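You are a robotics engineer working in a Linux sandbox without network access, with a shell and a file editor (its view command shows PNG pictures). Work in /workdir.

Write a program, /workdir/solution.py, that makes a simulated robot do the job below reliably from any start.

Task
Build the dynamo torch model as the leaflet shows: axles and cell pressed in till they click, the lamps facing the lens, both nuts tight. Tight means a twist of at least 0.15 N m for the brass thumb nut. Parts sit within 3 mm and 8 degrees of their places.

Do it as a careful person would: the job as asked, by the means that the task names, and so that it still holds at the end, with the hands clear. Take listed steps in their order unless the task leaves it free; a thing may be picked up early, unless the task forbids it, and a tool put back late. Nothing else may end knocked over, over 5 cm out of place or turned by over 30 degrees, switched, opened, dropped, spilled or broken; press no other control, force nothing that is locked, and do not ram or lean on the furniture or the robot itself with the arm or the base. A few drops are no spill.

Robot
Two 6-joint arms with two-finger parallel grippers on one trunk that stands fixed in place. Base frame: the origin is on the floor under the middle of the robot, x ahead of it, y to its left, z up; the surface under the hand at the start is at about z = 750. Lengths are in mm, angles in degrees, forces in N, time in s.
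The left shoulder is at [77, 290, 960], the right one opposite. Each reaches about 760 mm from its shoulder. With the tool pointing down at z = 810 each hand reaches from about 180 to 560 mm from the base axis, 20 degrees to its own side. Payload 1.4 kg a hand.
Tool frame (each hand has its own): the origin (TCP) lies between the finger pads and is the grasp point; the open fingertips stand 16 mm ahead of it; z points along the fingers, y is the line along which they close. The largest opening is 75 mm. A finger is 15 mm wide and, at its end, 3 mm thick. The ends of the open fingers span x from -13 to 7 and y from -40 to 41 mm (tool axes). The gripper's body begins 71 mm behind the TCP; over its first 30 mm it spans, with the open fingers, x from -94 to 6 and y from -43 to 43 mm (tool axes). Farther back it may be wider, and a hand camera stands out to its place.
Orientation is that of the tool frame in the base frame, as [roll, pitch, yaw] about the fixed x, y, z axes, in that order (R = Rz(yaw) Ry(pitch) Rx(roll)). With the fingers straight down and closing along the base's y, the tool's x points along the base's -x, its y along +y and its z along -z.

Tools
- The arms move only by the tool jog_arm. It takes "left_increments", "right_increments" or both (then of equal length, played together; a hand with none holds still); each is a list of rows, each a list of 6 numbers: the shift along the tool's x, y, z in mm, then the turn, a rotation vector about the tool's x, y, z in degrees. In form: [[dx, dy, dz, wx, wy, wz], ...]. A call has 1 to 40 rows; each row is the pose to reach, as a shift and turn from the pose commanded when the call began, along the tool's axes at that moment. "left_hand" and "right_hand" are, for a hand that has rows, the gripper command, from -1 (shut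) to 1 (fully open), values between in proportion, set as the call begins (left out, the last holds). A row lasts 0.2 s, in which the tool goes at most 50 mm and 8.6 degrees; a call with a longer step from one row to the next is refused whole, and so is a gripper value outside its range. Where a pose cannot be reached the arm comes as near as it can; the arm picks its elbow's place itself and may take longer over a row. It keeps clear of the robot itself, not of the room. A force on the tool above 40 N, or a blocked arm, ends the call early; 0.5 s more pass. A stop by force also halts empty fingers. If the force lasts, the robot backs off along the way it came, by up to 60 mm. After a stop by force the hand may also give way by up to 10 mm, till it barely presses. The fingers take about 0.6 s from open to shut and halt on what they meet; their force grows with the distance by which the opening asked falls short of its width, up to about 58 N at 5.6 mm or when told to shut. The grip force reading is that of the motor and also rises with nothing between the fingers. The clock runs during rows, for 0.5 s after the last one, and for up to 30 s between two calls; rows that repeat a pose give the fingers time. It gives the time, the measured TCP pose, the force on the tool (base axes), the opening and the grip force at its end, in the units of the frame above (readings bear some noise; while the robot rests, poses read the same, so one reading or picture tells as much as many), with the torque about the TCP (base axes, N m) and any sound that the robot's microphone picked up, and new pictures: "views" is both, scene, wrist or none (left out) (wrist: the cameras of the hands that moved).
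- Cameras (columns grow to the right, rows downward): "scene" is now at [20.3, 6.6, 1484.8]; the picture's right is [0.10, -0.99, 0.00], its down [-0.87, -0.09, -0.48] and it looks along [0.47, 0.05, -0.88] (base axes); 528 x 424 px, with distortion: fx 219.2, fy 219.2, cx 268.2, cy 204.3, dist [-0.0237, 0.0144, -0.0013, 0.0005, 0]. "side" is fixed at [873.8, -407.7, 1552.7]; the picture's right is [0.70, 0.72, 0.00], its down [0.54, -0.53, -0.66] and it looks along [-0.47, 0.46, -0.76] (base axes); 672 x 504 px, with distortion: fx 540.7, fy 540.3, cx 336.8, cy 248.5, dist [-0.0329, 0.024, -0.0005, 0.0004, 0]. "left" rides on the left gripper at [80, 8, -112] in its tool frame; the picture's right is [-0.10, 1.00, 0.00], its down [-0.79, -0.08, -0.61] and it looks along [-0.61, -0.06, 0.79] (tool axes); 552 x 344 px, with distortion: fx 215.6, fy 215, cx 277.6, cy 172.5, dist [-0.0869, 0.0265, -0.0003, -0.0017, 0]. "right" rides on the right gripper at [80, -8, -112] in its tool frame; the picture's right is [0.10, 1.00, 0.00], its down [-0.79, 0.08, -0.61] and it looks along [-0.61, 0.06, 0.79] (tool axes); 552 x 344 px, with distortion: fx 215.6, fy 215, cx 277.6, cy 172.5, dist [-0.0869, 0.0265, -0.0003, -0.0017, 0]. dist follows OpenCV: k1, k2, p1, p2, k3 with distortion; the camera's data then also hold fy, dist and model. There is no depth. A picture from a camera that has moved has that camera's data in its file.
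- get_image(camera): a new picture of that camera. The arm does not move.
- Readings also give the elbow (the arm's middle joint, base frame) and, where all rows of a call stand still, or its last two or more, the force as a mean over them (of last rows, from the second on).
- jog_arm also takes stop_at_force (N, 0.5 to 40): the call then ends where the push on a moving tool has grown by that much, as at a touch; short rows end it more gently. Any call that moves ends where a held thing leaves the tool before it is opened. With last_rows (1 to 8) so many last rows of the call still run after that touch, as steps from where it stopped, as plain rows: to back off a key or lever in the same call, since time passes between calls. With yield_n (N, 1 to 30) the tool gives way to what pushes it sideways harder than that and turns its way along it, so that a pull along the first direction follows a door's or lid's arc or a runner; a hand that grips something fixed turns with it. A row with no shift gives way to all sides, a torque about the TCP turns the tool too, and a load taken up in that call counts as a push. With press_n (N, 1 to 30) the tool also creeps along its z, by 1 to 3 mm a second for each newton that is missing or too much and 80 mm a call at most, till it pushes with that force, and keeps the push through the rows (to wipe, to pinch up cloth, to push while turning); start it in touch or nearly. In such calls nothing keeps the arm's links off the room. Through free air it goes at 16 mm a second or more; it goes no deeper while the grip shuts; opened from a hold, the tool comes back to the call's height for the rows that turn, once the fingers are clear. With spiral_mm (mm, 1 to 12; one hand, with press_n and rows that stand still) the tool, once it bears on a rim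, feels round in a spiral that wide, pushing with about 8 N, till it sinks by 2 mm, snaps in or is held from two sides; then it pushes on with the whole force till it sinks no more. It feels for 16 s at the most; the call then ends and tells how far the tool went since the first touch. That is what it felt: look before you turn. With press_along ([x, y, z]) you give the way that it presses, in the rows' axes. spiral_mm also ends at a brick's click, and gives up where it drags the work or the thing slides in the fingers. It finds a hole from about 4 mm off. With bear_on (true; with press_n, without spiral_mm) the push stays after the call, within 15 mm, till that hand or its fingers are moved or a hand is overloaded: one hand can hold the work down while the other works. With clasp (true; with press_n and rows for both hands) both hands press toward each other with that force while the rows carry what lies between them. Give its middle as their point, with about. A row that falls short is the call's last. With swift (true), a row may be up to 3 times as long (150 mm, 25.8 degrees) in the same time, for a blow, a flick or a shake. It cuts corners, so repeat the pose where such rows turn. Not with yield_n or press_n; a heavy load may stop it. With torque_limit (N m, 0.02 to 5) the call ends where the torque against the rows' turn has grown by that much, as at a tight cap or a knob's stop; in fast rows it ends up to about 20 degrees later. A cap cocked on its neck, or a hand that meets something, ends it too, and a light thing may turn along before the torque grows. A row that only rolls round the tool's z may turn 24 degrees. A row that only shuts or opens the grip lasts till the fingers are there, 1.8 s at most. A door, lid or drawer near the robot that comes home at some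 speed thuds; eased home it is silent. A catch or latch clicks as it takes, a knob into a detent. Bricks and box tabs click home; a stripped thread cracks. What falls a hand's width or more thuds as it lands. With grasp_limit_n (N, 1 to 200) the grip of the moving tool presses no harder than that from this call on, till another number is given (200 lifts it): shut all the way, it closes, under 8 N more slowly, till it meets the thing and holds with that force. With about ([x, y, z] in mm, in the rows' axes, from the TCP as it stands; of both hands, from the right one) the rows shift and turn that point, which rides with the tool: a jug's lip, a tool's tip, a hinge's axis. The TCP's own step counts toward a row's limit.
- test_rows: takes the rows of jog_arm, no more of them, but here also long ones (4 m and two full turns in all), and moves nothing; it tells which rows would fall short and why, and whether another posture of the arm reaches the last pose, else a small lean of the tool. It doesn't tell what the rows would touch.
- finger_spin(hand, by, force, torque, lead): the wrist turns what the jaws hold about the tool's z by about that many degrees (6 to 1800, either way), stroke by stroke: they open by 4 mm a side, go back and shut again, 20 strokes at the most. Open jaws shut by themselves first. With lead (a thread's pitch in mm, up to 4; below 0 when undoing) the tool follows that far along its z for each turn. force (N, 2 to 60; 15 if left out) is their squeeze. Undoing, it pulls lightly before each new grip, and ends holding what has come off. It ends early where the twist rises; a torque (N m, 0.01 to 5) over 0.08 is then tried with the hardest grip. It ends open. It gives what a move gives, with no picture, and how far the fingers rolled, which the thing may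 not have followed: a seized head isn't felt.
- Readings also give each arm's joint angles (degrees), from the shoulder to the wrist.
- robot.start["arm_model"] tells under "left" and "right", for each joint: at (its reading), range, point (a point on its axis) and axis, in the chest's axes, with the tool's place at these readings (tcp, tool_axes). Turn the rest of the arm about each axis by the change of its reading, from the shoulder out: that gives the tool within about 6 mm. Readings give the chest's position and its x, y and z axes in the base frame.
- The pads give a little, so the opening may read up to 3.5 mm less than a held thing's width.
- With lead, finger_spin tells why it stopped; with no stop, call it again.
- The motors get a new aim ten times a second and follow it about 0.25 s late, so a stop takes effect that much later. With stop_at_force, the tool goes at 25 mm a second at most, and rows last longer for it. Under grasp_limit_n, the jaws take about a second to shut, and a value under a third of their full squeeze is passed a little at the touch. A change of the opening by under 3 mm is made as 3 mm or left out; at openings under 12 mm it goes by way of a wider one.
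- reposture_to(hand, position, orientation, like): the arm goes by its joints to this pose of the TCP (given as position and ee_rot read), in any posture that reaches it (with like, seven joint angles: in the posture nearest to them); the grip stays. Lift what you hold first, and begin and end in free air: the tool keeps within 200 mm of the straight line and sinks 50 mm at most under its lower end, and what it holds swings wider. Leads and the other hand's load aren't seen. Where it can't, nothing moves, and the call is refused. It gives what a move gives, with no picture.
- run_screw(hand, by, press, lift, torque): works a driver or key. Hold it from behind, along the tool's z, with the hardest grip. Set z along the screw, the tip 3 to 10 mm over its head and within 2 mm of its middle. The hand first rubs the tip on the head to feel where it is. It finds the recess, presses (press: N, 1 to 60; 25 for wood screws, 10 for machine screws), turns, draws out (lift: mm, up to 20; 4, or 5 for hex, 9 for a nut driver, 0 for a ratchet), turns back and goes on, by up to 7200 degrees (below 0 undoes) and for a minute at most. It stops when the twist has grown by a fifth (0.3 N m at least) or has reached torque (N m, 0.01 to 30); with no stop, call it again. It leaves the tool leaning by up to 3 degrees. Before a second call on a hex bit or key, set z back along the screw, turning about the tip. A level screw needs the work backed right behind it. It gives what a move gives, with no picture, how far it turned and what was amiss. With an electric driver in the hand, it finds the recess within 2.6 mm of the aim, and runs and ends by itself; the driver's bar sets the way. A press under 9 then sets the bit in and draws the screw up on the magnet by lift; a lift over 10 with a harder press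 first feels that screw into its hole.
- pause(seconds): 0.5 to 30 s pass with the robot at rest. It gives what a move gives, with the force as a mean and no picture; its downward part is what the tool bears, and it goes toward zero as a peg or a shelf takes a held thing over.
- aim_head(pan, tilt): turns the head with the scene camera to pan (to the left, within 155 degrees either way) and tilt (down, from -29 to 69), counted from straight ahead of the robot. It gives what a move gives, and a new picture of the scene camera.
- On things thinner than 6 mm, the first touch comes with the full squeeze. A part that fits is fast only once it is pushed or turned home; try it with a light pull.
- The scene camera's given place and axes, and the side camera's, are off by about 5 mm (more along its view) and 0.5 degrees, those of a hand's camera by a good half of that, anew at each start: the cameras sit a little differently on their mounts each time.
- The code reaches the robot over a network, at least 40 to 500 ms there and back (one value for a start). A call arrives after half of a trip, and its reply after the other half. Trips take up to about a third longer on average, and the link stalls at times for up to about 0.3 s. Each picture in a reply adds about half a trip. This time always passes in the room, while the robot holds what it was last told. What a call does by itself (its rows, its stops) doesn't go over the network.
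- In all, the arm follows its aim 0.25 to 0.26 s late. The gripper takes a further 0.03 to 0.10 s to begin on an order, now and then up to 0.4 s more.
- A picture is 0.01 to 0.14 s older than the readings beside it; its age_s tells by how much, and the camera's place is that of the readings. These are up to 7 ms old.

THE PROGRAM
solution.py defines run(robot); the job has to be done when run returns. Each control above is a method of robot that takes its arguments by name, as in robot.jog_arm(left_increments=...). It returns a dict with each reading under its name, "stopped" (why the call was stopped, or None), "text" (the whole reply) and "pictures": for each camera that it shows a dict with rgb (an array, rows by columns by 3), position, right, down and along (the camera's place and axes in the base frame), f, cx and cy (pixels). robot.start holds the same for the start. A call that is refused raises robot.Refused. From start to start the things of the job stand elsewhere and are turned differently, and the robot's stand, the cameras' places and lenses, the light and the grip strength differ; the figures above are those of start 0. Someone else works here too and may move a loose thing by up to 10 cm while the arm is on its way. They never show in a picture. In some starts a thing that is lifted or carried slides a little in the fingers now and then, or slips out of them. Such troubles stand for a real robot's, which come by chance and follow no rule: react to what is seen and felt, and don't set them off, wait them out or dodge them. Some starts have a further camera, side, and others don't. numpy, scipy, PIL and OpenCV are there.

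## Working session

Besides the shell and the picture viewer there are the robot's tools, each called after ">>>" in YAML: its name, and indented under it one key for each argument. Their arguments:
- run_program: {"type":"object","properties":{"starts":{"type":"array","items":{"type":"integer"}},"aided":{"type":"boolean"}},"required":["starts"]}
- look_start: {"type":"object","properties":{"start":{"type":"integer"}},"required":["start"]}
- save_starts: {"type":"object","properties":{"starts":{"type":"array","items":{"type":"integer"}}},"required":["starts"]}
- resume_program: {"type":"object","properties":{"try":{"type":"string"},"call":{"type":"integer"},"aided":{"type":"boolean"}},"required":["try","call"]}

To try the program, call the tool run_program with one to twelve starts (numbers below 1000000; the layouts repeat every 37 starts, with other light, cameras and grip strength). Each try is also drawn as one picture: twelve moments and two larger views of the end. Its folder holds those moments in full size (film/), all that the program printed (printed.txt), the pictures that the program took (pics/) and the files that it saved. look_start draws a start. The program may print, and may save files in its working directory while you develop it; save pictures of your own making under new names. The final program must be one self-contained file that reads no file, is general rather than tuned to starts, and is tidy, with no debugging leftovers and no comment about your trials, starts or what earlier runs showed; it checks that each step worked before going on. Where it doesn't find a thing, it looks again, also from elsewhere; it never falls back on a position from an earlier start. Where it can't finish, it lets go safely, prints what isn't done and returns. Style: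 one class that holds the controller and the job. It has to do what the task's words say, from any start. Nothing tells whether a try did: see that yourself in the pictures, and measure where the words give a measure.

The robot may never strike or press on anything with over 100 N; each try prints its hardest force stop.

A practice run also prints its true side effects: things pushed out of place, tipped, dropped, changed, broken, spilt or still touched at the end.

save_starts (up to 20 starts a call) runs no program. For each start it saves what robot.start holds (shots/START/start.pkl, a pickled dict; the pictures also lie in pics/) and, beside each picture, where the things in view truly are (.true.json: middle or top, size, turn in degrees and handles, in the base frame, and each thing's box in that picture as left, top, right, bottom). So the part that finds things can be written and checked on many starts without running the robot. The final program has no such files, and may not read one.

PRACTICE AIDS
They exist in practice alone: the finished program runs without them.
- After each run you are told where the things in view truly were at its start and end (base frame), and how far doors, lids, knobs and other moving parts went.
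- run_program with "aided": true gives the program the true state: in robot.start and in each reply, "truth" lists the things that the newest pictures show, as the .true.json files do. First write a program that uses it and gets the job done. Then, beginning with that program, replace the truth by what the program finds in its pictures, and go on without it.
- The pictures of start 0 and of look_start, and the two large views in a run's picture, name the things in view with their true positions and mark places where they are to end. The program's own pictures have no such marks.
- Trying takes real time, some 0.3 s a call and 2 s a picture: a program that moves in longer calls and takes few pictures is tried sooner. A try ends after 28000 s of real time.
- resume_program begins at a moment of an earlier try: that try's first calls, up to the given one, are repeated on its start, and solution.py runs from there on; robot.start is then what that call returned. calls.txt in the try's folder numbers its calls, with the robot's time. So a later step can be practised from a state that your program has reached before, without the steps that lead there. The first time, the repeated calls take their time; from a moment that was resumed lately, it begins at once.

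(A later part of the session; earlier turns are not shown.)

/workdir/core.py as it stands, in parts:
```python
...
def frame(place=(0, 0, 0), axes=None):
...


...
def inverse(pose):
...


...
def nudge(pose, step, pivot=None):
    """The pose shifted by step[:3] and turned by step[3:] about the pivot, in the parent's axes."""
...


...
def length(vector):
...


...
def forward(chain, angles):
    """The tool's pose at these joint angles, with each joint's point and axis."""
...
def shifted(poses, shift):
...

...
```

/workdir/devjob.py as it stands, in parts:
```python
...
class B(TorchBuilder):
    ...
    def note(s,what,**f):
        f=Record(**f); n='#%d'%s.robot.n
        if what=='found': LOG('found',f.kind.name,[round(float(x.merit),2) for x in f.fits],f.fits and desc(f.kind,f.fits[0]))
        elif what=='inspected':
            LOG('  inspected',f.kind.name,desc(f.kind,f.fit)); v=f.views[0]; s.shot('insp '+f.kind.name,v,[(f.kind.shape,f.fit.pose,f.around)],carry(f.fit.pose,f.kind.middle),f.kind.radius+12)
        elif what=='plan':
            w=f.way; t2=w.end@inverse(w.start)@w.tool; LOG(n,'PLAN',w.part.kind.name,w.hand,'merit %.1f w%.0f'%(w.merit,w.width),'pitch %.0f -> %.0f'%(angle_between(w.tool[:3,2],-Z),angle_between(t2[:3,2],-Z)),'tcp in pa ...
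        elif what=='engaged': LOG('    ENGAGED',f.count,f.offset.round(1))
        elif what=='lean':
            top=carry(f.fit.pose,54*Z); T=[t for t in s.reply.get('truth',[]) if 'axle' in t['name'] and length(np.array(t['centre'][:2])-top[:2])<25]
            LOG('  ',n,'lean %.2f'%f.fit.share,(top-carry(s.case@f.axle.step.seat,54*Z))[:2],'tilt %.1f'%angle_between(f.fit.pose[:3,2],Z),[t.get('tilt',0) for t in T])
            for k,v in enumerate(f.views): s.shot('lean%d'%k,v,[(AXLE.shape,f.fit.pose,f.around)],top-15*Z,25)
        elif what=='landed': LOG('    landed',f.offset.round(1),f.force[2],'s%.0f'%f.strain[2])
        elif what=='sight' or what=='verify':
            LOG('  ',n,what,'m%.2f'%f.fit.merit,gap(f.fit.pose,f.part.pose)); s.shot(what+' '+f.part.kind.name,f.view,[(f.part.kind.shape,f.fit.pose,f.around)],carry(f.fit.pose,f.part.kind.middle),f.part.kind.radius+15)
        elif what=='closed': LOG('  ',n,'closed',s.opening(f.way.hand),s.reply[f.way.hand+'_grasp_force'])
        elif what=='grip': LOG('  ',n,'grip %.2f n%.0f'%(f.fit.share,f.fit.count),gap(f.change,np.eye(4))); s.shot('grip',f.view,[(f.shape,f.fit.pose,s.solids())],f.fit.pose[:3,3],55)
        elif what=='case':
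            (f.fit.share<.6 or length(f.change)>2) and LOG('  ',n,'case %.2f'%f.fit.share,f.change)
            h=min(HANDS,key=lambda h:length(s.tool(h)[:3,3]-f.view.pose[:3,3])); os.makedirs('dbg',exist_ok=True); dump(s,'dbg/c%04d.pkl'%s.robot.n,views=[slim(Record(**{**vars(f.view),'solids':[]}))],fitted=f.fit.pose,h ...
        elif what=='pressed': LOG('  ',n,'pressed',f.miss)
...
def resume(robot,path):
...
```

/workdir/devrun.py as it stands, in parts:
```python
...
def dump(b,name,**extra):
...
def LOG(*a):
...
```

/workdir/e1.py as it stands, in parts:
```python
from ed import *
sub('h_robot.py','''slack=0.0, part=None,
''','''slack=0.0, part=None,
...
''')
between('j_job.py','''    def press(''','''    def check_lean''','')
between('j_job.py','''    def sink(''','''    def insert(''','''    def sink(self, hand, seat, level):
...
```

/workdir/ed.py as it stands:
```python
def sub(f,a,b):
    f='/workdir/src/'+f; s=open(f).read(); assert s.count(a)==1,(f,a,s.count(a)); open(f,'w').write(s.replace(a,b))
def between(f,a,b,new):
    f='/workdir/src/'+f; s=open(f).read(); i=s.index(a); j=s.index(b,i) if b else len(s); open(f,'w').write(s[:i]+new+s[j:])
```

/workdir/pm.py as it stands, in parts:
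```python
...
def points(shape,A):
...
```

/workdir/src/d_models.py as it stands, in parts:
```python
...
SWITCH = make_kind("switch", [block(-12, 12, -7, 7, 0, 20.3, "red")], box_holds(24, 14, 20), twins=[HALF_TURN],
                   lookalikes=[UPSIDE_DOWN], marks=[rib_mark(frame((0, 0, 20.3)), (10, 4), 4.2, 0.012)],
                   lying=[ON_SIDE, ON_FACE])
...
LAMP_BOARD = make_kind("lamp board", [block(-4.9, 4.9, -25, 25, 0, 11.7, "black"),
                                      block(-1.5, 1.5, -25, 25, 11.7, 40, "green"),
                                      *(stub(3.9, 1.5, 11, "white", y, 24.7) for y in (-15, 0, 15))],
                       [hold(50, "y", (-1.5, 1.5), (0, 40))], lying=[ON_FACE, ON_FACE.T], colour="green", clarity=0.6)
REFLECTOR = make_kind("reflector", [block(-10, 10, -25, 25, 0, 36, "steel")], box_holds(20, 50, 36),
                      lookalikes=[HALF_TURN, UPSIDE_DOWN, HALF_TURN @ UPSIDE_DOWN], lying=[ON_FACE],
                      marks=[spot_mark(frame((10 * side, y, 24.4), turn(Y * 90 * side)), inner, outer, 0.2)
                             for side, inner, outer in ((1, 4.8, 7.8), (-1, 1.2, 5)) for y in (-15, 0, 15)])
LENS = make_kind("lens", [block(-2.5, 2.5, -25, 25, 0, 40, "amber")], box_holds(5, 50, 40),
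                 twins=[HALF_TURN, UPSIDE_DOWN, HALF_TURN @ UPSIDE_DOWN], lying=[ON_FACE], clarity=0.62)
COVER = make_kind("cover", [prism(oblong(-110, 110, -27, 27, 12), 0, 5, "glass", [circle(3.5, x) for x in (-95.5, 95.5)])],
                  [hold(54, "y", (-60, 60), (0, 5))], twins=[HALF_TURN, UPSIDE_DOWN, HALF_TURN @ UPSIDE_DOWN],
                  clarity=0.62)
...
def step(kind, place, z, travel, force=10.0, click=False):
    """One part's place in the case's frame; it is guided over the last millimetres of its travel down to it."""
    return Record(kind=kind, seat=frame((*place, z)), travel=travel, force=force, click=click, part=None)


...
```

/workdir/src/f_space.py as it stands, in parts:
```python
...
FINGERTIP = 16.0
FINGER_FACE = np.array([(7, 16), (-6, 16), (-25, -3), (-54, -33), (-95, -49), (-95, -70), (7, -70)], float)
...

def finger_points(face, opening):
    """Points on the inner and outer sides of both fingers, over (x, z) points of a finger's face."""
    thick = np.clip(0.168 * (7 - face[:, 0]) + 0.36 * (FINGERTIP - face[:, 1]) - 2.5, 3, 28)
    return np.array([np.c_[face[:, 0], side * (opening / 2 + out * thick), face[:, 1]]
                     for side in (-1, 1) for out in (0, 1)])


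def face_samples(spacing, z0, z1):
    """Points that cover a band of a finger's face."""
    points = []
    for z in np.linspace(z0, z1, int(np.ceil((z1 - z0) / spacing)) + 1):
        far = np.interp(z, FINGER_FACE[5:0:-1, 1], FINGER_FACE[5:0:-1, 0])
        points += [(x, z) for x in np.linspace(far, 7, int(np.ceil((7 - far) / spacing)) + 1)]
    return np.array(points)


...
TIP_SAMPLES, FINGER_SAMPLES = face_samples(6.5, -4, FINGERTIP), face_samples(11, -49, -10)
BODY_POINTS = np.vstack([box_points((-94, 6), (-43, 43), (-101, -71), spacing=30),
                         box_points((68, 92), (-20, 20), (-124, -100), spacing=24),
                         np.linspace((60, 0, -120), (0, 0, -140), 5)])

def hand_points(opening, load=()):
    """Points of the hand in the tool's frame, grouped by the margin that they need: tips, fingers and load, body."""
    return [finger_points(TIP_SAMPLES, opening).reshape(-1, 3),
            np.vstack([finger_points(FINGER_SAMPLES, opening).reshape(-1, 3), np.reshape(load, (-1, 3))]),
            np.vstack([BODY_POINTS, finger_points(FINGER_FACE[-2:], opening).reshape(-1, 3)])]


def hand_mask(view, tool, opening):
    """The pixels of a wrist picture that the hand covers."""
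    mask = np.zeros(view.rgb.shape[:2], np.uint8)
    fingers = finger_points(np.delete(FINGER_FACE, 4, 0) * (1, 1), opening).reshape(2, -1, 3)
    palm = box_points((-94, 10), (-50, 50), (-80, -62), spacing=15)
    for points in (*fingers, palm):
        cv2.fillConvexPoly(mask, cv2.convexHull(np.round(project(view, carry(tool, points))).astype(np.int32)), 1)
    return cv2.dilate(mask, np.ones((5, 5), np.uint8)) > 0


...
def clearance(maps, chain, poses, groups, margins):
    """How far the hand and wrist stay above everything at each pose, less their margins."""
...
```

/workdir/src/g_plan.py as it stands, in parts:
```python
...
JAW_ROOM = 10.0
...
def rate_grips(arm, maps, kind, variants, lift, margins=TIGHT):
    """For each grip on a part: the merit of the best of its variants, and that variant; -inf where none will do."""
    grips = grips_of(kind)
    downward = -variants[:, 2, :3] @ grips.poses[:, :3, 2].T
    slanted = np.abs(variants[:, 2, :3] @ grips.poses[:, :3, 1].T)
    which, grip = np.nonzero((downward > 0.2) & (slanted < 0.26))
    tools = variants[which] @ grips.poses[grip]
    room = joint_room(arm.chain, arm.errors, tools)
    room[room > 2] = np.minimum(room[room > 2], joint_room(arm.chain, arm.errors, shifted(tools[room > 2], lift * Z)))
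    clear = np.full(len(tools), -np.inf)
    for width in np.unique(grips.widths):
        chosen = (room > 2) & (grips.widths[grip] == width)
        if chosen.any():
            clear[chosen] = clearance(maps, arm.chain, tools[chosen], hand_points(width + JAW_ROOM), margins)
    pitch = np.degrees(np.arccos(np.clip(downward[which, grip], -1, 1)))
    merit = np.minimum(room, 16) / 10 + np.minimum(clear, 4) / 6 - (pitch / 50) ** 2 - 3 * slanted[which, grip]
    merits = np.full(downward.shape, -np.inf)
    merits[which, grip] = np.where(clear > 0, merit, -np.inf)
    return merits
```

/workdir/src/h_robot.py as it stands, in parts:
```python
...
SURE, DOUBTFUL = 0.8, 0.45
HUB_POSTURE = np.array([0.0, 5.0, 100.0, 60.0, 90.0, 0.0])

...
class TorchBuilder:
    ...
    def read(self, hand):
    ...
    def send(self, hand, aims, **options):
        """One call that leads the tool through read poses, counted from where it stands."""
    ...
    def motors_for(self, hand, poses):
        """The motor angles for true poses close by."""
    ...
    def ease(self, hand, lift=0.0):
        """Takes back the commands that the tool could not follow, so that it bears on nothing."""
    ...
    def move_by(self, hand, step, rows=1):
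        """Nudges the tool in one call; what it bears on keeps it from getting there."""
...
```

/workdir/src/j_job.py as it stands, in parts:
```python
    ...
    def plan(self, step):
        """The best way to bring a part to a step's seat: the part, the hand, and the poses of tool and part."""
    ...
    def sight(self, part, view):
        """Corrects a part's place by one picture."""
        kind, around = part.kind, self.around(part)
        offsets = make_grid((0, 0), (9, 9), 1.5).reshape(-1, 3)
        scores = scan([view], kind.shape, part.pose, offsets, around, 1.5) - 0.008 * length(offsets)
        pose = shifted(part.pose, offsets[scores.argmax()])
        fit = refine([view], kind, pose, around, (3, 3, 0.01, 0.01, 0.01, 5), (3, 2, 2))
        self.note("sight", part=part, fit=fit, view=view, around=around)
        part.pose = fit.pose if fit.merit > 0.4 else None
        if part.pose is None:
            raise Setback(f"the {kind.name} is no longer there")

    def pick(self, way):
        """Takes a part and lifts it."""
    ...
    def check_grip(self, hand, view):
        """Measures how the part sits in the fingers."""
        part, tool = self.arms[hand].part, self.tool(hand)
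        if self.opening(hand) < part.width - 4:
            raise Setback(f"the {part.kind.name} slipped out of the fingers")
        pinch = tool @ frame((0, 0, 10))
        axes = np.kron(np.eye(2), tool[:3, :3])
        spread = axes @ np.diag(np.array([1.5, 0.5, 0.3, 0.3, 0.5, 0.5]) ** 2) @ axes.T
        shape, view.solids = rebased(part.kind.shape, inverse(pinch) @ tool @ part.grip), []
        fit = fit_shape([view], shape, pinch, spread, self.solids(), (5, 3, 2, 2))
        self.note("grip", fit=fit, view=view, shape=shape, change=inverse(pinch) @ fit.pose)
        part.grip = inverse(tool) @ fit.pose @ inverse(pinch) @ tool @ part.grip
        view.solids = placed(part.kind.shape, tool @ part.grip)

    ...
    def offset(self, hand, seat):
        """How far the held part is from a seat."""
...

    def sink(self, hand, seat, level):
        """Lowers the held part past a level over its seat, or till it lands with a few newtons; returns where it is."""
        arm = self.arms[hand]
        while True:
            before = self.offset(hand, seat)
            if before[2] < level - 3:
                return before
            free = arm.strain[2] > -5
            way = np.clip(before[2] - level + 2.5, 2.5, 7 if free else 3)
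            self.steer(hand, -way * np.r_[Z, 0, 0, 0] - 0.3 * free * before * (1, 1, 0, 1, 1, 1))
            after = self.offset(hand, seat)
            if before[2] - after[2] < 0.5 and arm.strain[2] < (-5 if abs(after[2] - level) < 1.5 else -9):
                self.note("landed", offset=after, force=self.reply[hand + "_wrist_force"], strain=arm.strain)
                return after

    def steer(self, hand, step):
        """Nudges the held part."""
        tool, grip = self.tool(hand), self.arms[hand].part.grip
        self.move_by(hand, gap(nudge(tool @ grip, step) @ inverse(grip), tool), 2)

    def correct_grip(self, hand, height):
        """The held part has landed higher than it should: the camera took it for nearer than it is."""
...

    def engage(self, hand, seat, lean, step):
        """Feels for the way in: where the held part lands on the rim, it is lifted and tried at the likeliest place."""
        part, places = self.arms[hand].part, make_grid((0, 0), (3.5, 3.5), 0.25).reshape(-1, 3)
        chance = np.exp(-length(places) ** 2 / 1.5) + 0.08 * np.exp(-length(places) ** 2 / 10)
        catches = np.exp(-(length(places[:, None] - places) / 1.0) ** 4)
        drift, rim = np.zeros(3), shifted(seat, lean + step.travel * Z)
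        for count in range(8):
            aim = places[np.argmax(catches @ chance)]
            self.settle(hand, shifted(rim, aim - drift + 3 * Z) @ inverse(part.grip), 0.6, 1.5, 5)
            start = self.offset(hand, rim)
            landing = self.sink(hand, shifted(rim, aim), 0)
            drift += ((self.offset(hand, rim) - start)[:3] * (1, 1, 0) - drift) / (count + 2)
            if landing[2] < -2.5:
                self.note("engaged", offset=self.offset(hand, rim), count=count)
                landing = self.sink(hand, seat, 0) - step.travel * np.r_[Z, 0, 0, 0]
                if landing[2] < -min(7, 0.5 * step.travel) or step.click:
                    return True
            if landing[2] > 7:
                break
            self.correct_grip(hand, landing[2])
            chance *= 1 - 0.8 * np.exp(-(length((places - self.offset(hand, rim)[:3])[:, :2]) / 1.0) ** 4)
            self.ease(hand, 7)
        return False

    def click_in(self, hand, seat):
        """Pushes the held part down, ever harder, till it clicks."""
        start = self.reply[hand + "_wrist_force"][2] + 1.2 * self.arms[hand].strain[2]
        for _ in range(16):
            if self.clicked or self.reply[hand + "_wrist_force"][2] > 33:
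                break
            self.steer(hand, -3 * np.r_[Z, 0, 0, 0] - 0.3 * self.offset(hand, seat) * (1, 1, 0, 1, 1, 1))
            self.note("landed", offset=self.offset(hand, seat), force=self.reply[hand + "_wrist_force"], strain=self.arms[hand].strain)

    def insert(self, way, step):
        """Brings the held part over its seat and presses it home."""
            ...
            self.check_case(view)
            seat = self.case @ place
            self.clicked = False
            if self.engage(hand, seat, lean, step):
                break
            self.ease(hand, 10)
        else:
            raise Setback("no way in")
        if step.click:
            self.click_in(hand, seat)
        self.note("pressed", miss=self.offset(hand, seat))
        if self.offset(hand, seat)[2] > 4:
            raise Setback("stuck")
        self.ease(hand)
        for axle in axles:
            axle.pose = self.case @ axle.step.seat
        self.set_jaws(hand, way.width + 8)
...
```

>>> resume_program:
  try: "031_start2"
  call: 669
  aided: true

```text
start 2: the program ran to its end; ended at 1253 s after 308 calls; force stops 0; side effects: model lamps is still touched; picture: runs/032_start2/film.png
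truly, at the start (base frame, mm): torch model case middle [355.0, 195.0, 805.0], turned -90.0 degrees; toothed lever middle [254.0, 465.0, 765.0], turned -153.0 degrees; black pinion middle [367.0, 535.0, 772.0], turned -90.0 degrees; copper coil middle [392.0, 410.0, 766.0], turned -90.0 degrees; model flywheel middle [522.0, 382.0, 766.0], turned 148.0 degrees; short white pinion middle [226.0, 234.0, 767.0], turned 179.0 degrees; yellow gear middle [467.0, 515.0, 769.0], turned -90.0 degrees; red switch block middle [237.0, 84.0, 770.0], turned 71.0 degrees; lamp board middle [251.0, -16.0, 780.0], turned -123.0 degrees; model reflector middle [391.0, -77.0, 778.0], turned 160.0 degrees; model lens middle [337.0, -145.0, 780.0], turned -90.0 degrees; spacer sleeve middle [339.0, -59.0, 784.0], turned 63.0 degrees; spacer sleeve middle [452.0, -75.0, 784.0], turned -94.0 degrees; clear cover middle [492.0, 195.0, 776.0], turned -90.0 degrees; steel axle middle [487.0, -20.0, 787.0], turned -90.0 degrees; steel axle middle [487.0, -75.0, 787.0], turned -90.0 degrees
truly, at the end (base frame, mm): torch model case middle [355.0, 195.0, 805.0], turned -90.0 degrees; toothed lever middle [332.0, 233.0, 791.0], turned -91.0 degrees; copper coil middle [387.0, 213.0, 792.0], turned 134.0 degrees; model flywheel middle [387.0, 213.0, 803.0], turned 42.0 degrees; short white pinion middle [387.0, 214.0, 816.0], turned 47.0 degrees; yellow gear middle [373.0, 265.0, 819.0], turned -151.0 degrees; red switch block middle [332.0, 137.0, 796.0], turned 90.0 degrees; lamp board middle [366.0, 108.0, 840.0], turned -94.0 degrees; model reflector middle [391.0, -77.0, 778.0], turned 161.0 degrees; model lens middle [337.0, -145.0, 780.0], turned -90.0 degrees; spacer sleeve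 middle [339.0, -59.0, 784.0], turned 63.0 degrees; spacer sleeve middle [452.0, -75.0, 784.0], turned -94.0 degrees; clear cover middle [492.0, 195.0, 776.0], turned -90.0 degrees; steel axle middle [372.0, 265.0, 805.0], turned 26.0 degrees; steel axle middle [387.0, 213.0, 805.0], turned -30.0 degrees; steel axle middle [331.0, 180.0, 805.0], turned 1.0 degrees
```

```bash
cd /workdir && cat runs/032_start2/log.txt
```

```text
[[0.2, -1.6, 13.4], [1.1, -1.4, 12.2], [-0.4, -0.4, 9.6], [0.1, -0.1, 9.6], [0.9, 0.9, 7.4], [1.3, 0.7, 6.1], [0.4, 0.6, 3.6], [-1.1, 0.2, 1.1], [-0.6, -0.7, -1.5]]
[[-1.3, 1.7, 8.1], [1.7, 0.4, 7.9], [0.5, -0.4, 6.7], [0.7, -0.7, 6.1], [0.2, -0.9, 5.0], [-0.2, -0.9, 3.9], [-1.0, 0.3, 1.4], [-0.2, 0.3, -0.6]]
[[-1.3, 0.8, 6.6], [2.0, -0.2, 7.6], [1.6, 0.0, 6.5], [-1.3, 0.5, 3.1], [-0.9, -0.6, 3.0], [0.0, -0.7, 1.7], [0.4, -0.9, 0.7], [-1.1, 0.5, -3.5]]
a calls 7.9 mean [-0.26  0.14 -1.48 -0.    0.11  0.05] std [0.67 0.46 0.9  0.18 0.21 0.09] rms 0.8630874378074507
[[-1.5, 0.4, 9.1], [-0.1, -0.4, 8.8], [0.3, -0.4, 6.7], [0.3, -0.6, 5.4], [-1.5, 0.6, 1.6], [0.8, -0.8, -1.9]]
[[-0.9, 1.6, 9.6], [1.1, 0.2, 9.7], [0.3, 0.3, 7.8], [1.3, -0.0, 5.9], [0.3, -0.8, 2.3], [0.3, -0.8, -1.6]]
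[[-2.3, 2.4, 8.1], [0.2, 0.1, 8.6], [0.5, -0.1, 6.8], [1.8, -0.5, 4.9], [0.5, -1.2, 1.2], [-1.4, -0.5, -2.3]]
b calls 6.1 mean [-0.24 -0.2  -2.28 -0.05 -0.01 -0.07] std [0.98 0.6  1.05 0.14 0.29 0.14] rms 1.1918768628288445
[[0.8, 0.3, 7.5], [1.2, -0.6, 7.7], [0.0, 0.3, 5.5], [-0.9, 1.0, 5.4], [-0.7, -0.6, 4.2], [0.5, -0.1, 2.7], [1.0, -0.2, 1.8], [1.2, -0.7, 0.9], [-0.4, 1.0, -0.9]]
[[-3.0, 0.5, 6.1], [0.4, -0.7, 7.7], [0.7, -0.6, 7.6], [-0.2, -0.1, 5.7], [0.4, -0.2, 5.7], [-0.1, 0.6, 4.1], [0.5, 0.6, 2.3], [0.5, -0.2, 1.4], [0.4, 1.3, -0.6]]
[[-2.6, 1.6, 6.4], [1.2, -1.0, 7.4], [0.9, -1.0, 6.2], [0.7, -0.8, 5.7], [-0.8, -0.8, 5.0], [-0.4, 0.6, 3.3], [-0.6, -0.0, 1.8], [0.3, -0.1, 0.8], [1.4, -0.9, -0.5]]
c calls 9.1 mean [-0.21  0.63 -1.09  0.17  0.07  0.01] std [0.93 0.71 0.63 0.23 0.21 0.1 ] rms 1.34516098113533
[[-1.9, 1.0, 7.4], [-0.4, -0.5, 8.0], [0.1, -1.5, 8.1], [0.9, -1.8, 7.4], [0.9, -1.6, 5.2], [-0.2, 0.2, 2.0], [0.2, -0.1, 0.6], [0.9, -0.0, -0.8]]
[[-2.6, 0.6, 5.9], [-2.3, 0.8, 5.7], [1.1, -0.9, 5.6], [0.3, -0.1, 4.0], [0.1, -0.7, 2.2], [0.1, -0.3, 1.2], [-0.8, 0.2, -0.5]]
[[-0.9, 1.7, 7.6], [0.5, 1.0, 8.2], [2.5, -0.1, 7.0], [1.1, 0.8, 3.7], [-0.1, 0.2, 2.6], [0.0, 0.1, 1.1], [0.9, -1.3, 0.1], [0.4, -1.2, -1.3]]
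d calls 7.6 mean [ 0.03 -0.01 -1.08  0.01  0.05 -0.03] std [0.84 0.58 0.57 0.19 0.16 0.1 ] rms 1.0208910598695793
```

```bash
cd /workdir
python - <<'E'
from ed import *
sub('j_job.py','around, (3, 3, 0.01, 0.01, 0.01, 5), (3, 2, 2))','around, (3, 3, 0.01, 0.01, 0.01, 0.3), (3, 2, 2))')
sub('j_job.py','''        spread = axes @ np.diag(np.array([1.5, 0.5, 0.3, 0.3, 0.5, 0.5]) ** 2) @ axes.T
''','''        spread = axes @ np.diag(np.array([1.5, 0.5, 0.3, 0.3, 0.5, 0.5]) ** 2) @ axes.T
        spread[5, 5] += 4 * (part.width > 4 * np.ptp(part.kind.points[:, 0]) / 2)
''')
between('j_job.py','    def sink(','    def steer(','''    def sink(self, hand, goal):
        """Lowers the held part through a pose, or till it lands with a few newtons; returns how far off it is."""
        arm = self.arms[hand]
        while True:
            before = self.offset(hand, goal)
            if before[2] < -3:
                return before
            free = arm.strain[2] > -4
            way = np.clip(before[2] - 7, 2, 6 if free else 2.5)
            self.steer(hand, -way * np.r_[Z, 0, 0, 0] - 0.7 * free * before * (1, 1, 0, 1, 1, 1))
            after = self.offset(hand, goal)
            if before[2] - after[2] < 0.5 and arm.strain[2] < (-5 if abs(after[2]) < 1.5 else -9):
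                self.note("landed", offset=after, force=self.reply[hand + "_wrist_force"], strain=arm.strain)
                return after

''')
between('j_job.py','    def engage(','    def click_in(','''    def engage(self, hand, seat, lean, step):
        """Feels for the way in: where the held part lands on the rim, it is lifted and tried at the likeliest place."""
        rim = shifted(seat, lean + step.travel * Z)
        scale = np.array([1, 1, 0, 0, 0, np.radians(step.span)])
        guesses = GUESSES * (scale > 0)
        chance, catches = np.ones(len(guesses)), np.exp(-length(guesses[:, None] - guesses) ** 4)
        for count in range(8):
            aim = guesses[np.argmax(catches @ chance)] / np.maximum(scale, 1e-6)
            landing = self.sink(hand, nudge(rim, aim))
            if landing[2] < -2.5:
                self.note("engaged", offset=self.offset(hand, rim), count=count)
                landing = self.sink(hand, seat) - step.travel * np.r_[Z, 0, 0, 0]
                if landing[2] < -min(7, 0.5 * step.travel) or step.click:
                    return True
            if landing[2] > 7:
                break
            self.correct_grip(hand, landing[2] / (count + 1))
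            chance *= 1 - 0.8 * np.exp(-length(guesses - self.offset(hand, rim) * scale) ** 4)
            self.ease(hand, 11)
        return False

''')
sub('d_models.py','''    return Record(kind=kind, seat=frame((*place, z)), travel=travel, force=force, click=click, part=None)''','''    span = {LAMP_BOARD.name: 25, REFLECTOR.name: 25, LENS.name: 25, SWITCH.name: 12, COVER.name: 95}.get(kind.name, 0)
    return Record(kind=kind, seat=frame((*place, z)), travel=travel, force=force, click=click, span=span, part=None)''')
sub('h_robot.py','''HUB_POSTURE =''','''GUESSES = np.random.default_rng(1).normal(size=(900, 6)) * np.linspace(0.5, 1.8, 900)[:, None] * (1, 1, 0, 0, 0, 0.6)
HUB_POSTURE =''')
E
cat > solution.py <<'E'
import os; os.environ['OPENBLAS_NUM_THREADS']='1'
exec(open('/workdir/devjob.py').read())
def run(robot):
    b=resume(robot,'031_start2/s0658.pkl')
    for st in b.steps[11:17]:
        way=b.plan(st); b.pick(way); dump(b,'s%04d.pkl'%b.robot.n); b.insert(way,st); dump(b,'s%04d.pkl'%b.robot.n)
E
```

```text
(no output)
```

>>> resume_program:
  try: "031_start2"
  call: 658
  aided: true

```text
start 2: the program crashed; ended at 1039 s after 94 calls; force stops 0; side effects: model reflector is still touched; model lens is still touched; picture: runs/033_start2/film.png
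truly, at the start (base frame, mm): torch model case middle [355.0, 195.0, 805.0], turned -90.0 degrees; toothed lever middle [254.0, 465.0, 765.0], turned -153.0 degrees; black pinion middle [367.0, 535.0, 772.0], turned -90.0 degrees; copper coil middle [392.0, 410.0, 766.0], turned -90.0 degrees; model flywheel middle [522.0, 382.0, 766.0], turned 148.0 degrees; short white pinion middle [226.0, 234.0, 767.0], turned 179.0 degrees; yellow gear middle [467.0, 515.0, 769.0], turned -90.0 degrees; red switch block middle [237.0, 84.0, 770.0], turned 71.0 degrees; lamp board middle [251.0, -16.0, 780.0], turned -123.0 degrees; model reflector middle [391.0, -77.0, 778.0], turned 160.0 degrees; model lens middle [337.0, -145.0, 780.0], turned -90.0 degrees; spacer sleeve middle [339.0, -59.0, 784.0], turned 63.0 degrees; spacer sleeve middle [452.0, -75.0, 784.0], turned -94.0 degrees; clear cover middle [492.0, 195.0, 776.0], turned -90.0 degrees; steel axle middle [487.0, -20.0, 787.0], turned -90.0 degrees; steel axle middle [487.0, -75.0, 787.0], turned -90.0 degrees
truly, at the end (base frame, mm): torch model case middle [355.0, 195.0, 805.0], turned -90.0 degrees; toothed lever middle [332.0, 233.0, 791.0], turned -91.0 degrees; copper coil middle [387.0, 213.0, 792.0], turned 134.0 degrees; model flywheel middle [387.0, 213.0, 803.0], turned 42.0 degrees; short white pinion middle [387.0, 214.0, 816.0], turned 47.0 degrees; yellow gear middle [373.0, 265.0, 819.0], turned -151.0 degrees; red switch block middle [332.0, 137.0, 796.0], turned 90.0 degrees; lamp board middle [368.0, 106.0, 806.0], turned -91.0 degrees; model reflector middle [367.0, 84.0, 804.0], turned -90.0 degrees; model lens middle [367.0, 61.0, 812.0], turned -90.0 degrees; spacer sleeve middle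 [339.0, -59.0, 784.0], turned 63.0 degrees; spacer sleeve middle [452.0, -75.0, 784.0], turned -94.0 degrees; clear cover middle [492.0, 195.0, 776.0], turned -90.0 degrees; steel axle middle [387.0, 213.0, 805.0], turned -30.0 degrees; steel axle middle [331.0, 180.0, 805.0], turned 1.0 degrees; storage cell middle [395.0, 165.0, 800.0], turned -39.0 degrees
Traceback (most recent call last):
  File "solution.py", line 6, in run
    way=b.plan(st); b.pick(way); dump(b,'s%04d.pkl'%b.robot.n); b.insert(way,st); dump(b,'s%04d.pkl'%b.robot.n)
                                                                ~~~~~~~~^^^^^^^^
  File "/workdir/core.py", line 1771, in insert
    raise Setback("stuck")
<run_path>.Setback: stuck
```

```bash
cd /workdir; cat runs/033_start2/log.txt; ls runs/033_start2 runs/033_start2/dbg
```

```text
#658 PLAN lamp board left merit 6.0 w50 pitch 23 -> 23 tcp in part [-2.  0. 34.]
   #661 sight m1.00 [ 0.91 -0.85  0.   -0.   -0.   -0.08]
   #669 closed 49.0 54.3
   #672 grip 0.72 n121 [ 0.87 -0.23 -0.19 -0.48  0.66 -1.42]
    ENGAGED 0 [ 0.4 -1.1 -3.1 -0.2 -0.2 -0. ]
    landed [ 0.1 -1.2 -2.1 -0.2  0.1  0.1] 9.1 s-10
   #688 pressed [ 0.11 -1.16 -2.09 -0.22  0.05  0.14]
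   #692 verify m0.95 [ 0.43 -0.38 -0.26 -0.49  0.   -0.65]
#692 PLAN reflector right merit 6.3 w50 pitch 7 -> 7 tcp in part [ 6. -0. 38.]
   #696 sight m1.18 [ 1.05  0.84  0.   -0.   -0.    0.03]
   #704 closed 49.0 54.3
   #707 grip 0.96 n74 [-0.21 -0.07 -0.05 -0.03 -0.29 -0.32]
    ENGAGED 0 [-0.3 -0.4 -4.1 -0.  -0.1 -0.3]
    landed [-0.3  0.4  0.  -0.   0.1  0.2] 3.7 s-5
   #720 pressed [-0.25  0.41  0.02 -0.02  0.05  0.18]
   #724 verify m1.37 [-0.15  0.09  1.13  0.64 -0.13 -0.01]
#724 PLAN lens right merit 6.4 w50 pitch 8 -> 7 tcp in part [-2.  0.  6.]
   #727 sight m0.69 [ 1.95  0.7   0.   -0.    0.   -0.04]
   #736 closed 49.0 53.6
   #739 grip 0.79 n78 [ 0.5  -0.03 -0.17 -0.01  1.14 -0.25]
    ENGAGED 0 [-1.4  0.1 -4.1 -0.   0.1 -0.2]
    landed [ 0.2 -0.5  5.  -0.1 -0.  -0. ] 3.8 s-9
   #752 pressed [ 0.21 -0.5   5.01 -0.1  -0.04 -0.01]
runs/033_start2:
calls.txt
dbg
film
film.png
log.txt
pics
printed.txt
s0670.pkl
s0692.pkl
s0705.pkl
s0724.pkl
s0737.pkl
solution.py

runs/033_start2/dbg:
0661_sight_lamp_board.png
0672_grip.png
0692_verify_lamp_board.png
0696_sight_reflector.png
0707_grip.png
0724_verify_reflector.png
0727_sight_lens.png
0739_grip.png
c0672.pkl
c0692.pkl
c0707.pkl
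c0724.pkl
c0739.pkl
```

```bash
cd /workdir && python - <<'E'
from ed import *
between('f_space.py','def finger_points(','def face_samples','''def finger_points(face, opening, swept=0.0):
    """Points on the sides of both fingers over (x, z) points of their face, and of their pads once they have shut."""
    thick = np.clip(0.168 * (7 - face[:, 0]) + 0.36 * (FINGERTIP - face[:, 1]) - 2.5, 3, 28)
    return np.array([np.c_[face[:, 0], side * (opening / 2 + 0 * thick + out), face[:, 1]]
                     for side in (-1, 1) for out in (0, thick, -swept / 2)[:2 + bool(swept)]])


''')
between('f_space.py','def hand_points(','def hand_mask','''def hand_points(opening, load=(), swept=0.0):
    """Points of the hand in the tool's frame, grouped by the margin that they need: tips, fingers and load, body."""
    return [finger_points(TIP_SAMPLES, opening, swept).reshape(-1, 3),
            np.vstack([finger_points(FINGER_SAMPLES, opening, swept).reshape(-1, 3), np.reshape(load, (-1, 3))]),
            np.vstack([BODY_POINTS, finger_points(FINGER_FACE[-2:], opening).reshape(-1, 3)])]


''')
sub('g_plan.py','''            clear[chosen] = clearance(maps, arm.chain, tools[chosen], hand_points(width + JAW_ROOM), margins)''','''            hand = hand_points(width + JAW_ROOM, swept=JAW_ROOM)
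            clear[chosen] = clearance(maps, arm.chain, tools[chosen], hand, margins)''')
E
cat > solution.py <<'E'
import os; os.environ['OPENBLAS_NUM_THREADS']='1'
exec(open('/workdir/devjob.py').read())
def run(robot):
    b=resume(robot,'033_start2/s0724.pkl')
    for st in b.steps[13:17]:
        way=b.plan(st); b.pick(way); dump(b,'s%04d.pkl'%b.robot.n); b.insert(way,st); dump(b,'s%04d.pkl'%b.robot.n)
E
```

```text
(no output)
```

>>> resume_program:
  try: "033_start2"
  call: 724
  aided: true

```text
start 2: the program crashed; ended at 1105 s after 74 calls; force stops 0; side effects: model sleeve0 is still touched; picture: runs/034_start2/film.png
truly, at the start (base frame, mm): torch model case middle [355.0, 195.0, 805.0], turned -90.0 degrees; toothed lever middle [254.0, 465.0, 765.0], turned -153.0 degrees; black pinion middle [367.0, 535.0, 772.0], turned -90.0 degrees; copper coil middle [392.0, 410.0, 766.0], turned -90.0 degrees; model flywheel middle [522.0, 382.0, 766.0], turned 148.0 degrees; short white pinion middle [226.0, 234.0, 767.0], turned 179.0 degrees; yellow gear middle [467.0, 515.0, 769.0], turned -90.0 degrees; red switch block middle [237.0, 84.0, 770.0], turned 71.0 degrees; lamp board middle [251.0, -16.0, 780.0], turned -123.0 degrees; model reflector middle [391.0, -77.0, 778.0], turned 160.0 degrees; model lens middle [337.0, -145.0, 780.0], turned -90.0 degrees; spacer sleeve middle [339.0, -59.0, 784.0], turned 63.0 degrees; spacer sleeve middle [452.0, -75.0, 784.0], turned -94.0 degrees; clear cover middle [492.0, 195.0, 776.0], turned -90.0 degrees; steel axle middle [487.0, -20.0, 787.0], turned -90.0 degrees; steel axle middle [487.0, -75.0, 787.0], turned -90.0 degrees
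truly, at the end (base frame, mm): torch model case middle [355.0, 195.0, 805.0], turned -90.0 degrees; toothed lever middle [332.0, 233.0, 791.0], turned -91.0 degrees; copper coil middle [387.0, 213.0, 792.0], turned 134.0 degrees; model flywheel middle [387.0, 213.0, 803.0], turned 42.0 degrees; short white pinion middle [387.0, 214.0, 816.0], turned 47.0 degrees; yellow gear middle [373.0, 265.0, 819.0], turned -151.0 degrees; red switch block middle [332.0, 137.0, 796.0], turned 90.0 degrees; lamp board middle [368.0, 106.0, 806.0], turned -91.0 degrees; model reflector middle [367.0, 84.0, 804.0], turned -90.0 degrees; model lens middle [367.0, 62.0, 806.0], turned -91.0 degrees; spacer sleeve middle [367.0, 324.0, 858.0], turned -58.0 degrees; spacer sleeve middle [452.0, -75.0, 784.0], turned -94.0 degrees; clear cover middle [492.0, 195.0, 776.0], turned -90.0 degrees; steel axle middle [387.0, 213.0, 805.0], turned -30.0 degrees; steel axle middle [331.0, 180.0, 805.0], turned 1.0 degrees; storage cell middle [395.0, 165.0, 800.0], turned -39.0 degrees
Traceback (most recent call last):
  File "solution.py", line 6, in run
    way=b.plan(st); b.pick(way); dump(b,'s%04d.pkl'%b.robot.n); b.insert(way,st); dump(b,'s%04d.pkl'%b.robot.n)
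                                                                ~~~~~~~~^^^^^^^^
  File "/workdir/core.py", line 1772, in insert
    raise Setback("stuck")
<run_path>.Setback: stuck
```

```bash
cd /workdir && cat runs/034_start2/log.txt
```

```text
#724 PLAN lens left merit 6.3 w50 pitch 15 -> 15 tcp in part [-2.  0. 38.]
   #728 sight m0.97 [ 4.84  1.31 -0.   -0.    0.    0.01]
   #736 closed 49.0 54.4
   #739 grip 0.50 n48 [-1.24 -0.02 -0.04 -0.07 -0.02 -0.31]
   #739 case 0.73 [ 1.87 -0.08 -1.08 -0.31 -0.02 -0.1 ]
    landed [-0.5  1.  -1.3  0.3  0.2  0.2] 2.1 s-6
    ENGAGED 1 [ 0.1 -0.3 -3.5  0.1 -0.2 -0.3]
    landed [-0.5  0.1  0.   0.1  0.1 -0.1] 1.8 s-6
   #763 pressed [-0.52  0.08  0.03  0.05  0.13 -0.06]
   #767 verify m0.75 [ 0.16 -0.03 -0.48  0.04  0.02 -0.35]
#767 PLAN sleeve left merit 6.5 w16 pitch 0 -> 0 tcp in part [-0.  0.  2.]
   #770 sight m0.95 [ 1.6   0.29 -0.   -0.    0.    0.  ]
   #774 closed 14.8 54.1
   #777 grip 0.74 n39 [-1.48 -0.2  -0.05  0.05  0.08 -0.  ]
    landed [ 0.3  0.4 -0.6 -0.  -0.3  0.2] 6.3 s-7
    ENGAGED 1 [-0.5 -0.8 -4.6 -0.  -0.1 -0.1]
    landed [-0.1  0.2 47.4 -0.1 -0.3  0.1] 9.2 s-9
   #798 pressed [-0.13  0.23 47.44 -0.12 -0.34  0.14]
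```

```bash
cd /workdir && python - <<'E'
from ed import *
between('j_job.py','    def engage(','    def click_in(','''    def engage(self, hand, seat, lean, step):
        """Feels for the way in: where the held part lands on the rim, it is lifted and tried at the likeliest place."""
        rim = shifted(seat, lean + step.travel * Z)
        scale = np.array([1, 1, 0, 0, 0, np.radians(step.span)])
        guesses = GUESSES * (scale > 0)
        chance, catches = np.ones(len(guesses)), np.exp(-length(guesses[:, None] - guesses) ** 4)
        for count in range(8):
            aim = guesses[np.argmax(catches @ chance)] / np.maximum(scale, 1e-6)
            landing = self.sink(hand, nudge(rim, aim))
            if landing[2] < -2.5:
                self.note("engaged", offset=self.offset(hand, rim), count=count)
                landing = self.slide(hand, seat) - step.travel * np.r_[Z, 0, 0, 0]
                if landing[2] < -min(7, 0.5 * step.travel) or step.click:
                    return True
            if landing[2] > 7:
                break
            self.correct_grip(hand, landing[2] / (count + 1))
            chance *= 1 - 0.8 * np.exp(-length(guesses - self.offset(hand, rim) * scale) ** 4)
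            self.ease(hand, 11)
        return False

    def slide(self, hand, seat):
        """Pushes the held part down its guide, giving way sideways, till it stops; returns how far off its seat it is."""
        arm = self.arms[hand]
        loose = arm.strain * SIDE_WAYS
        while True:
            before = self.offset(hand, seat)
            way = np.clip(before[2] / 2, 2.5, 6 if arm.strain[2] > -5 else 2.5)
            self.move_by(hand, -way * UP_WAY - 0.4 * (arm.strain * SIDE_WAYS - loose), 2)
            after = self.offset(hand, seat)
            self.note("slid", offset=after, force=self.reply[hand + "_wrist_force"], strain=arm.strain)
            if after[2] < -7 or before[2] - after[2] < 0.5 and arm.strain[2] < (-7 if after[2] < 2 else -10):
                return after

    def wiggle(self, hand, size, twist):
        """Stirs the held part about, keeping up the push on it."""
        tool, grip = self.tool(hand), self.arms[hand].part.grip
        phases = np.radians(np.arange(1, 17) * 45)
        steps = np.c_[size * np.cos(phases), size * np.sin(phases), np.zeros((16, 3)), twist * np.sin(phases / 2)]
        poses = [nudge(tool @ grip, step) @ inverse(grip) for step in steps] + [tool]
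        self.send(hand, forward(self.arms[hand].chain, self.motors_for(hand, poses))[0])

''')
sub('j_job.py','''        if step.click:
            self.click_in(hand, seat)
''','''        if step.click:
            self.click_in(hand, seat)
        for size in (2, 3, 4):
            if self.offset(hand, seat)[2] > 2.5:
                self.wiggle(hand, size, 2 * size * (step.kind is not COVER))
                self.ease(hand)
                self.slide(hand, seat)
''')
sub('h_robot.py','''HUB_POSTURE =''','''UP_WAY, SIDE_WAYS = np.array([0, 0, 1, 0, 0, 0]), np.array([1, 1, 0, 1, 1, 1])
HUB_POSTURE =''')
s=open('devjob.py').read()
s=s.replace("        elif what=='landed':","        elif what=='slid': LOG('    slid',f.offset.round(1),f.force,f.strain.round(1))\n        elif what=='landed':")
open('devjob.py','w').write(s)
E
cat > solution.py <<'E'
import os; os.environ['OPENBLAS_NUM_THREADS']='1'
exec(open('/workdir/devjob.py').read())
def run(robot):
    b=resume(robot,'034_start2/s0767.pkl')
    for st in b.steps[14:17]:
        way=b.plan(st); b.pick(way); dump(b,'s%04d.pkl'%b.robot.n); b.insert(way,st); dump(b,'s%04d.pkl'%b.robot.n)
E
```

```text
(no output)
```

>>> resume_program:
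  try: "034_start2"
  call: 767
  aided: true

```text
start 2: the program crashed; ended at 1164 s after 73 calls; force stops 0; side effects: model sleeve1 is still touched; picture: runs/035_start2/film.png
truly, at the start (base frame, mm): torch model case middle [355.0, 195.0, 805.0], turned -90.0 degrees; toothed lever middle [254.0, 465.0, 765.0], turned -153.0 degrees; black pinion middle [367.0, 535.0, 772.0], turned -90.0 degrees; copper coil middle [392.0, 410.0, 766.0], turned -90.0 degrees; model flywheel middle [522.0, 382.0, 766.0], turned 148.0 degrees; short white pinion middle [226.0, 234.0, 767.0], turned 179.0 degrees; yellow gear middle [467.0, 515.0, 769.0], turned -90.0 degrees; red switch block middle [237.0, 84.0, 770.0], turned 71.0 degrees; lamp board middle [251.0, -16.0, 780.0], turned -123.0 degrees; model reflector middle [391.0, -77.0, 778.0], turned 160.0 degrees; model lens middle [337.0, -145.0, 780.0], turned -90.0 degrees; spacer sleeve middle [339.0, -59.0, 784.0], turned 63.0 degrees; spacer sleeve middle [452.0, -75.0, 784.0], turned -94.0 degrees; clear cover middle [492.0, 195.0, 776.0], turned -90.0 degrees; steel axle middle [487.0, -20.0, 787.0], turned -90.0 degrees; steel axle middle [487.0, -75.0, 787.0], turned -90.0 degrees
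truly, at the end (base frame, mm): torch model case middle [355.0, 195.0, 805.0], turned -90.0 degrees; toothed lever middle [332.0, 233.0, 791.0], turned -91.0 degrees; copper coil middle [387.0, 213.0, 792.0], turned 134.0 degrees; model flywheel middle [388.0, 213.0, 803.0], turned 42.0 degrees; short white pinion middle [388.0, 214.0, 816.0], turned 47.0 degrees; yellow gear middle [373.0, 264.0, 819.0], turned -151.0 degrees; red switch block middle [332.0, 137.0, 796.0], turned 90.0 degrees; lamp board middle [368.0, 106.0, 806.0], turned -91.0 degrees; model reflector middle [367.0, 84.0, 804.0], turned -90.0 degrees; model lens middle [367.0, 62.0, 806.0], turned -91.0 degrees; spacer sleeve middle [367.0, 323.0, 810.0], turned -58.0 degrees; spacer sleeve middle [368.0, 133.0, 858.0], turned -155.0 degrees; clear cover middle [492.0, 195.0, 776.0], turned -90.0 degrees; steel axle middle [387.0, 213.0, 805.0], turned -30.0 degrees; steel axle middle [331.0, 180.0, 805.0], turned 1.0 degrees; storage cell middle [395.0, 165.0, 800.0], turned -39.0 degrees
Traceback (most recent call last):
  File "solution.py", line 6, in run
    way=b.plan(st); b.pick(way); dump(b,'s%04d.pkl'%b.robot.n); b.insert(way,st); dump(b,'s%04d.pkl'%b.robot.n)
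                                                                ~~~~~~~~^^^^^^^^
  File "/workdir/core.py", line 1799, in insert
    raise Setback("stuck")
<run_path>.Setback: stuck
```

```bash
cd /workdir && cat runs/035_start2/log.txt; ls runs/035_start2
```

```text
#767 PLAN sleeve left merit 6.5 w16 pitch 0 -> 0 tcp in part [-0.  0.  2.]
   #770 sight m0.95 [ 1.61  0.26 -0.   -0.    0.    0.  ]
   #774 closed 14.8 53.8
   #777 grip 0.76 n43 [-0.   -0.13 -0.01 -0.    0.08 -0.  ]
    ENGAGED 0 [-0.2 -0.  -5.8  0.  -0.1  0. ]
    slid [-0.1 -0.7 52.7  0.   0.  -0.1] [-0.3, -1.1, 1.0] [-0.6  0.1  0.8  0.1 -0.1  0.2]
    slid [-0.5 -1.  47.3 -0.1  0.   0. ] [0.7, 1.0, -0.4] [-0.2  0.   0.2  0.2 -0.   0.1]
    slid [-0.3 -1.  41.9 -0.1 -0.1  0. ] [0.8, -1.2, 0.4] [-0.6 -0.4 -0.4  0.1  0.1  0.1]
    slid [-0.5 -1.3 35.3 -0.   0.   0. ] [0.3, 1.1, 0.6] [-0.4 -0.1  0.2  0.1 -0.   0.1]
    slid [-0.  -1.3 29.1 -0.   0.   0. ] [0.7, -0.6, -0.1] [-0.9 -0.4  0.4  0.1  0.   0.1]
    slid [-0.1 -1.3 23.5 -0.   0.1  0. ] [-0.7, 0.2, 0.3] [-0.7 -0.5  0.   0.1 -0.1  0.1]
    slid [-0.4 -1.8 17.1  0.1  0.   0. ] [-0.6, -0.2, -0.3] [-0.4 -0.   0.4 -0.   0.1  0.1]
    slid [-0.7 -1.7 12.   0.1 -0.1  0.1] [0.1, 0.5, 0.5] [-0.1 -0.7 -0.5  0.   0.2 -0. ]
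    slid [-1.1 -1.7  5.6  0.1  0.   0.1] [0.1, 0.8, 0.5] [ 0.1 -0.6 -0.1  0.   0.   0. ]
    slid [-1.  -1.6  2.6  0.1 -0.   0.1] [0.2, 0.9, -0.4] [-0.2 -0.7  0.1  0.   0.1  0.1]
    slid [-1.3 -1.6  0.4  0.1 -0.1  0. ] [-0.1, 0.2, -0.2] [-0.1 -1.1 -0.2  0.   0.2  0.1]
    slid [-1.3 -1.6 -0.4  0.1 -0.1  0.1] [-1.1, -0.2, 2.6] [-0.3 -1.3 -1.9  0.1  0.1 -0. ]
    slid [-1.3 -1.2 -0.6  0.2 -0.1  0.1] [0.5, -0.7, 4.2] [-0.4 -1.5 -4.2 -0.   0.1  0. ]
    slid [-1.3 -1.2 -0.9  0.2 -0.1  0.1] [-0.6, -1.5, 6.7] [-0.4 -0.9 -6.4  0.   0.1  0.1]
    slid [-1.1 -1.2 -1.3  0.2 -0.1  0.1] [-1.4, -1.1, 8.4] [-0.7 -0.3 -8.5  0.   0.1  0.2]
   #799 pressed [-1.15 -1.19 -1.34  0.18 -0.14  0.12]
   #803 case 0.60 [-0.69 -0.43  0.03  0.04  0.06 -0.09]
   #803 verify m0.25 [ 0.55 -0.07  1.78 -0.05 -0.25 -0.  ]
#803 PLAN sleeve left merit 6.1 w16 pitch 22 -> 22 tcp in part [-4.  0. 45.]
   #806 sight m1.11 [ 2.03 -0.61 -0.    0.    0.   -0.  ]
   #809 closed 15.1 54.0
   #812 grip 0.81 n51 [-0.73 -0.17 -0.02  0.03  0.06 -0.04]
    ENGAGED 0 [ 1.  -0.4 -4.8 -0.1 -0.   0.1]
    slid [ 0.6 -0.2 53.8 -0.1 -0.2  0.2] [0.3, 0.4, -0.5] [-0.5  1.  -4.6  0.5  0.4 -0. ]
    slid [ 1.2 -0.3 47.9 -0.  -0.1  0.1] [0.0, 0.4, 1.5] [-1.4  1.  -4.7  0.4  0.3 -0. ]
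    slid [ 1.3 -0.3 47.6 -0.  -0.1  0.1] [-1.4, -0.1, 6.9] [ -1.3   1.  -10.4   0.4   0.2   0. ]
    slid [ 0.8 -1.2 48.1 -0.5 -0.3 -0.1] [-1.6, 0.3, 4.2] [ 0.1 -0.1 -6.3 -0.  -0.   0. ]
    slid [ 0.8 -1.3 47.9 -0.5 -0.3 -0.2] [-1.0, 1.0, 6.2] [ 0.1 -0.1 -8.6 -0.  -0.   0. ]
    slid [ 0.8 -1.4 47.6 -0.6 -0.5 -0.2] [-1.4, 1.6, 7.9] [  0.   -0.5 -10.9   0.1   0.2  -0. ]
    slid [ 1.  -1.7 48.1 -1.  -0.8 -0.5] [-1.6, 0.1, 4.3] [ 0.  -0.2 -6.4 -0.   0.2  0.2]
    slid [ 0.9 -1.9 47.9 -1.1 -0.9 -0.5] [-1.6, 1.9, 6.6] [-0.  -0.3 -8.7  0.   0.2  0.2]
    slid [ 0.7 -2.1 47.8 -1.2 -1.1 -0.5] [-0.8, 1.2, 6.0] [  0.3  -0.2 -11.2   0.1   0.3   0.2]
    slid [ 0.9 -1.9 47.9 -1.4 -0.8 -0.3] [0.0, 1.1, 3.7] [-0.1 -0.1 -6.2 -0.  -0.   0. ]
    slid [ 1.  -1.9 47.8 -1.4 -0.8 -0.2] [-1.1, 1.9, 5.5] [-0.2  0.1 -8.6 -0.  -0.  -0.1]
    slid [ 0.8 -2.1 47.2 -1.6 -1.1 -0.5] [-1.9, 1.3, 5.6] [ -0.3  -0.9 -10.5   0.2   0.3   0. ]
    slid [ 0.9 -2.  47.4 -1.6 -1.1 -0.3] [-1.2, 1.6, 11.1] [  0.1   0.3 -13.2   0.1   0.2   0. ]
   #840 pressed [ 0.88 -1.99 47.37 -1.59 -1.06 -0.34]
calls.txt
dbg
film
film.png
log.txt
pics
printed.txt
s0775.pkl
s0803.pkl
s0810.pkl
solution.py
```

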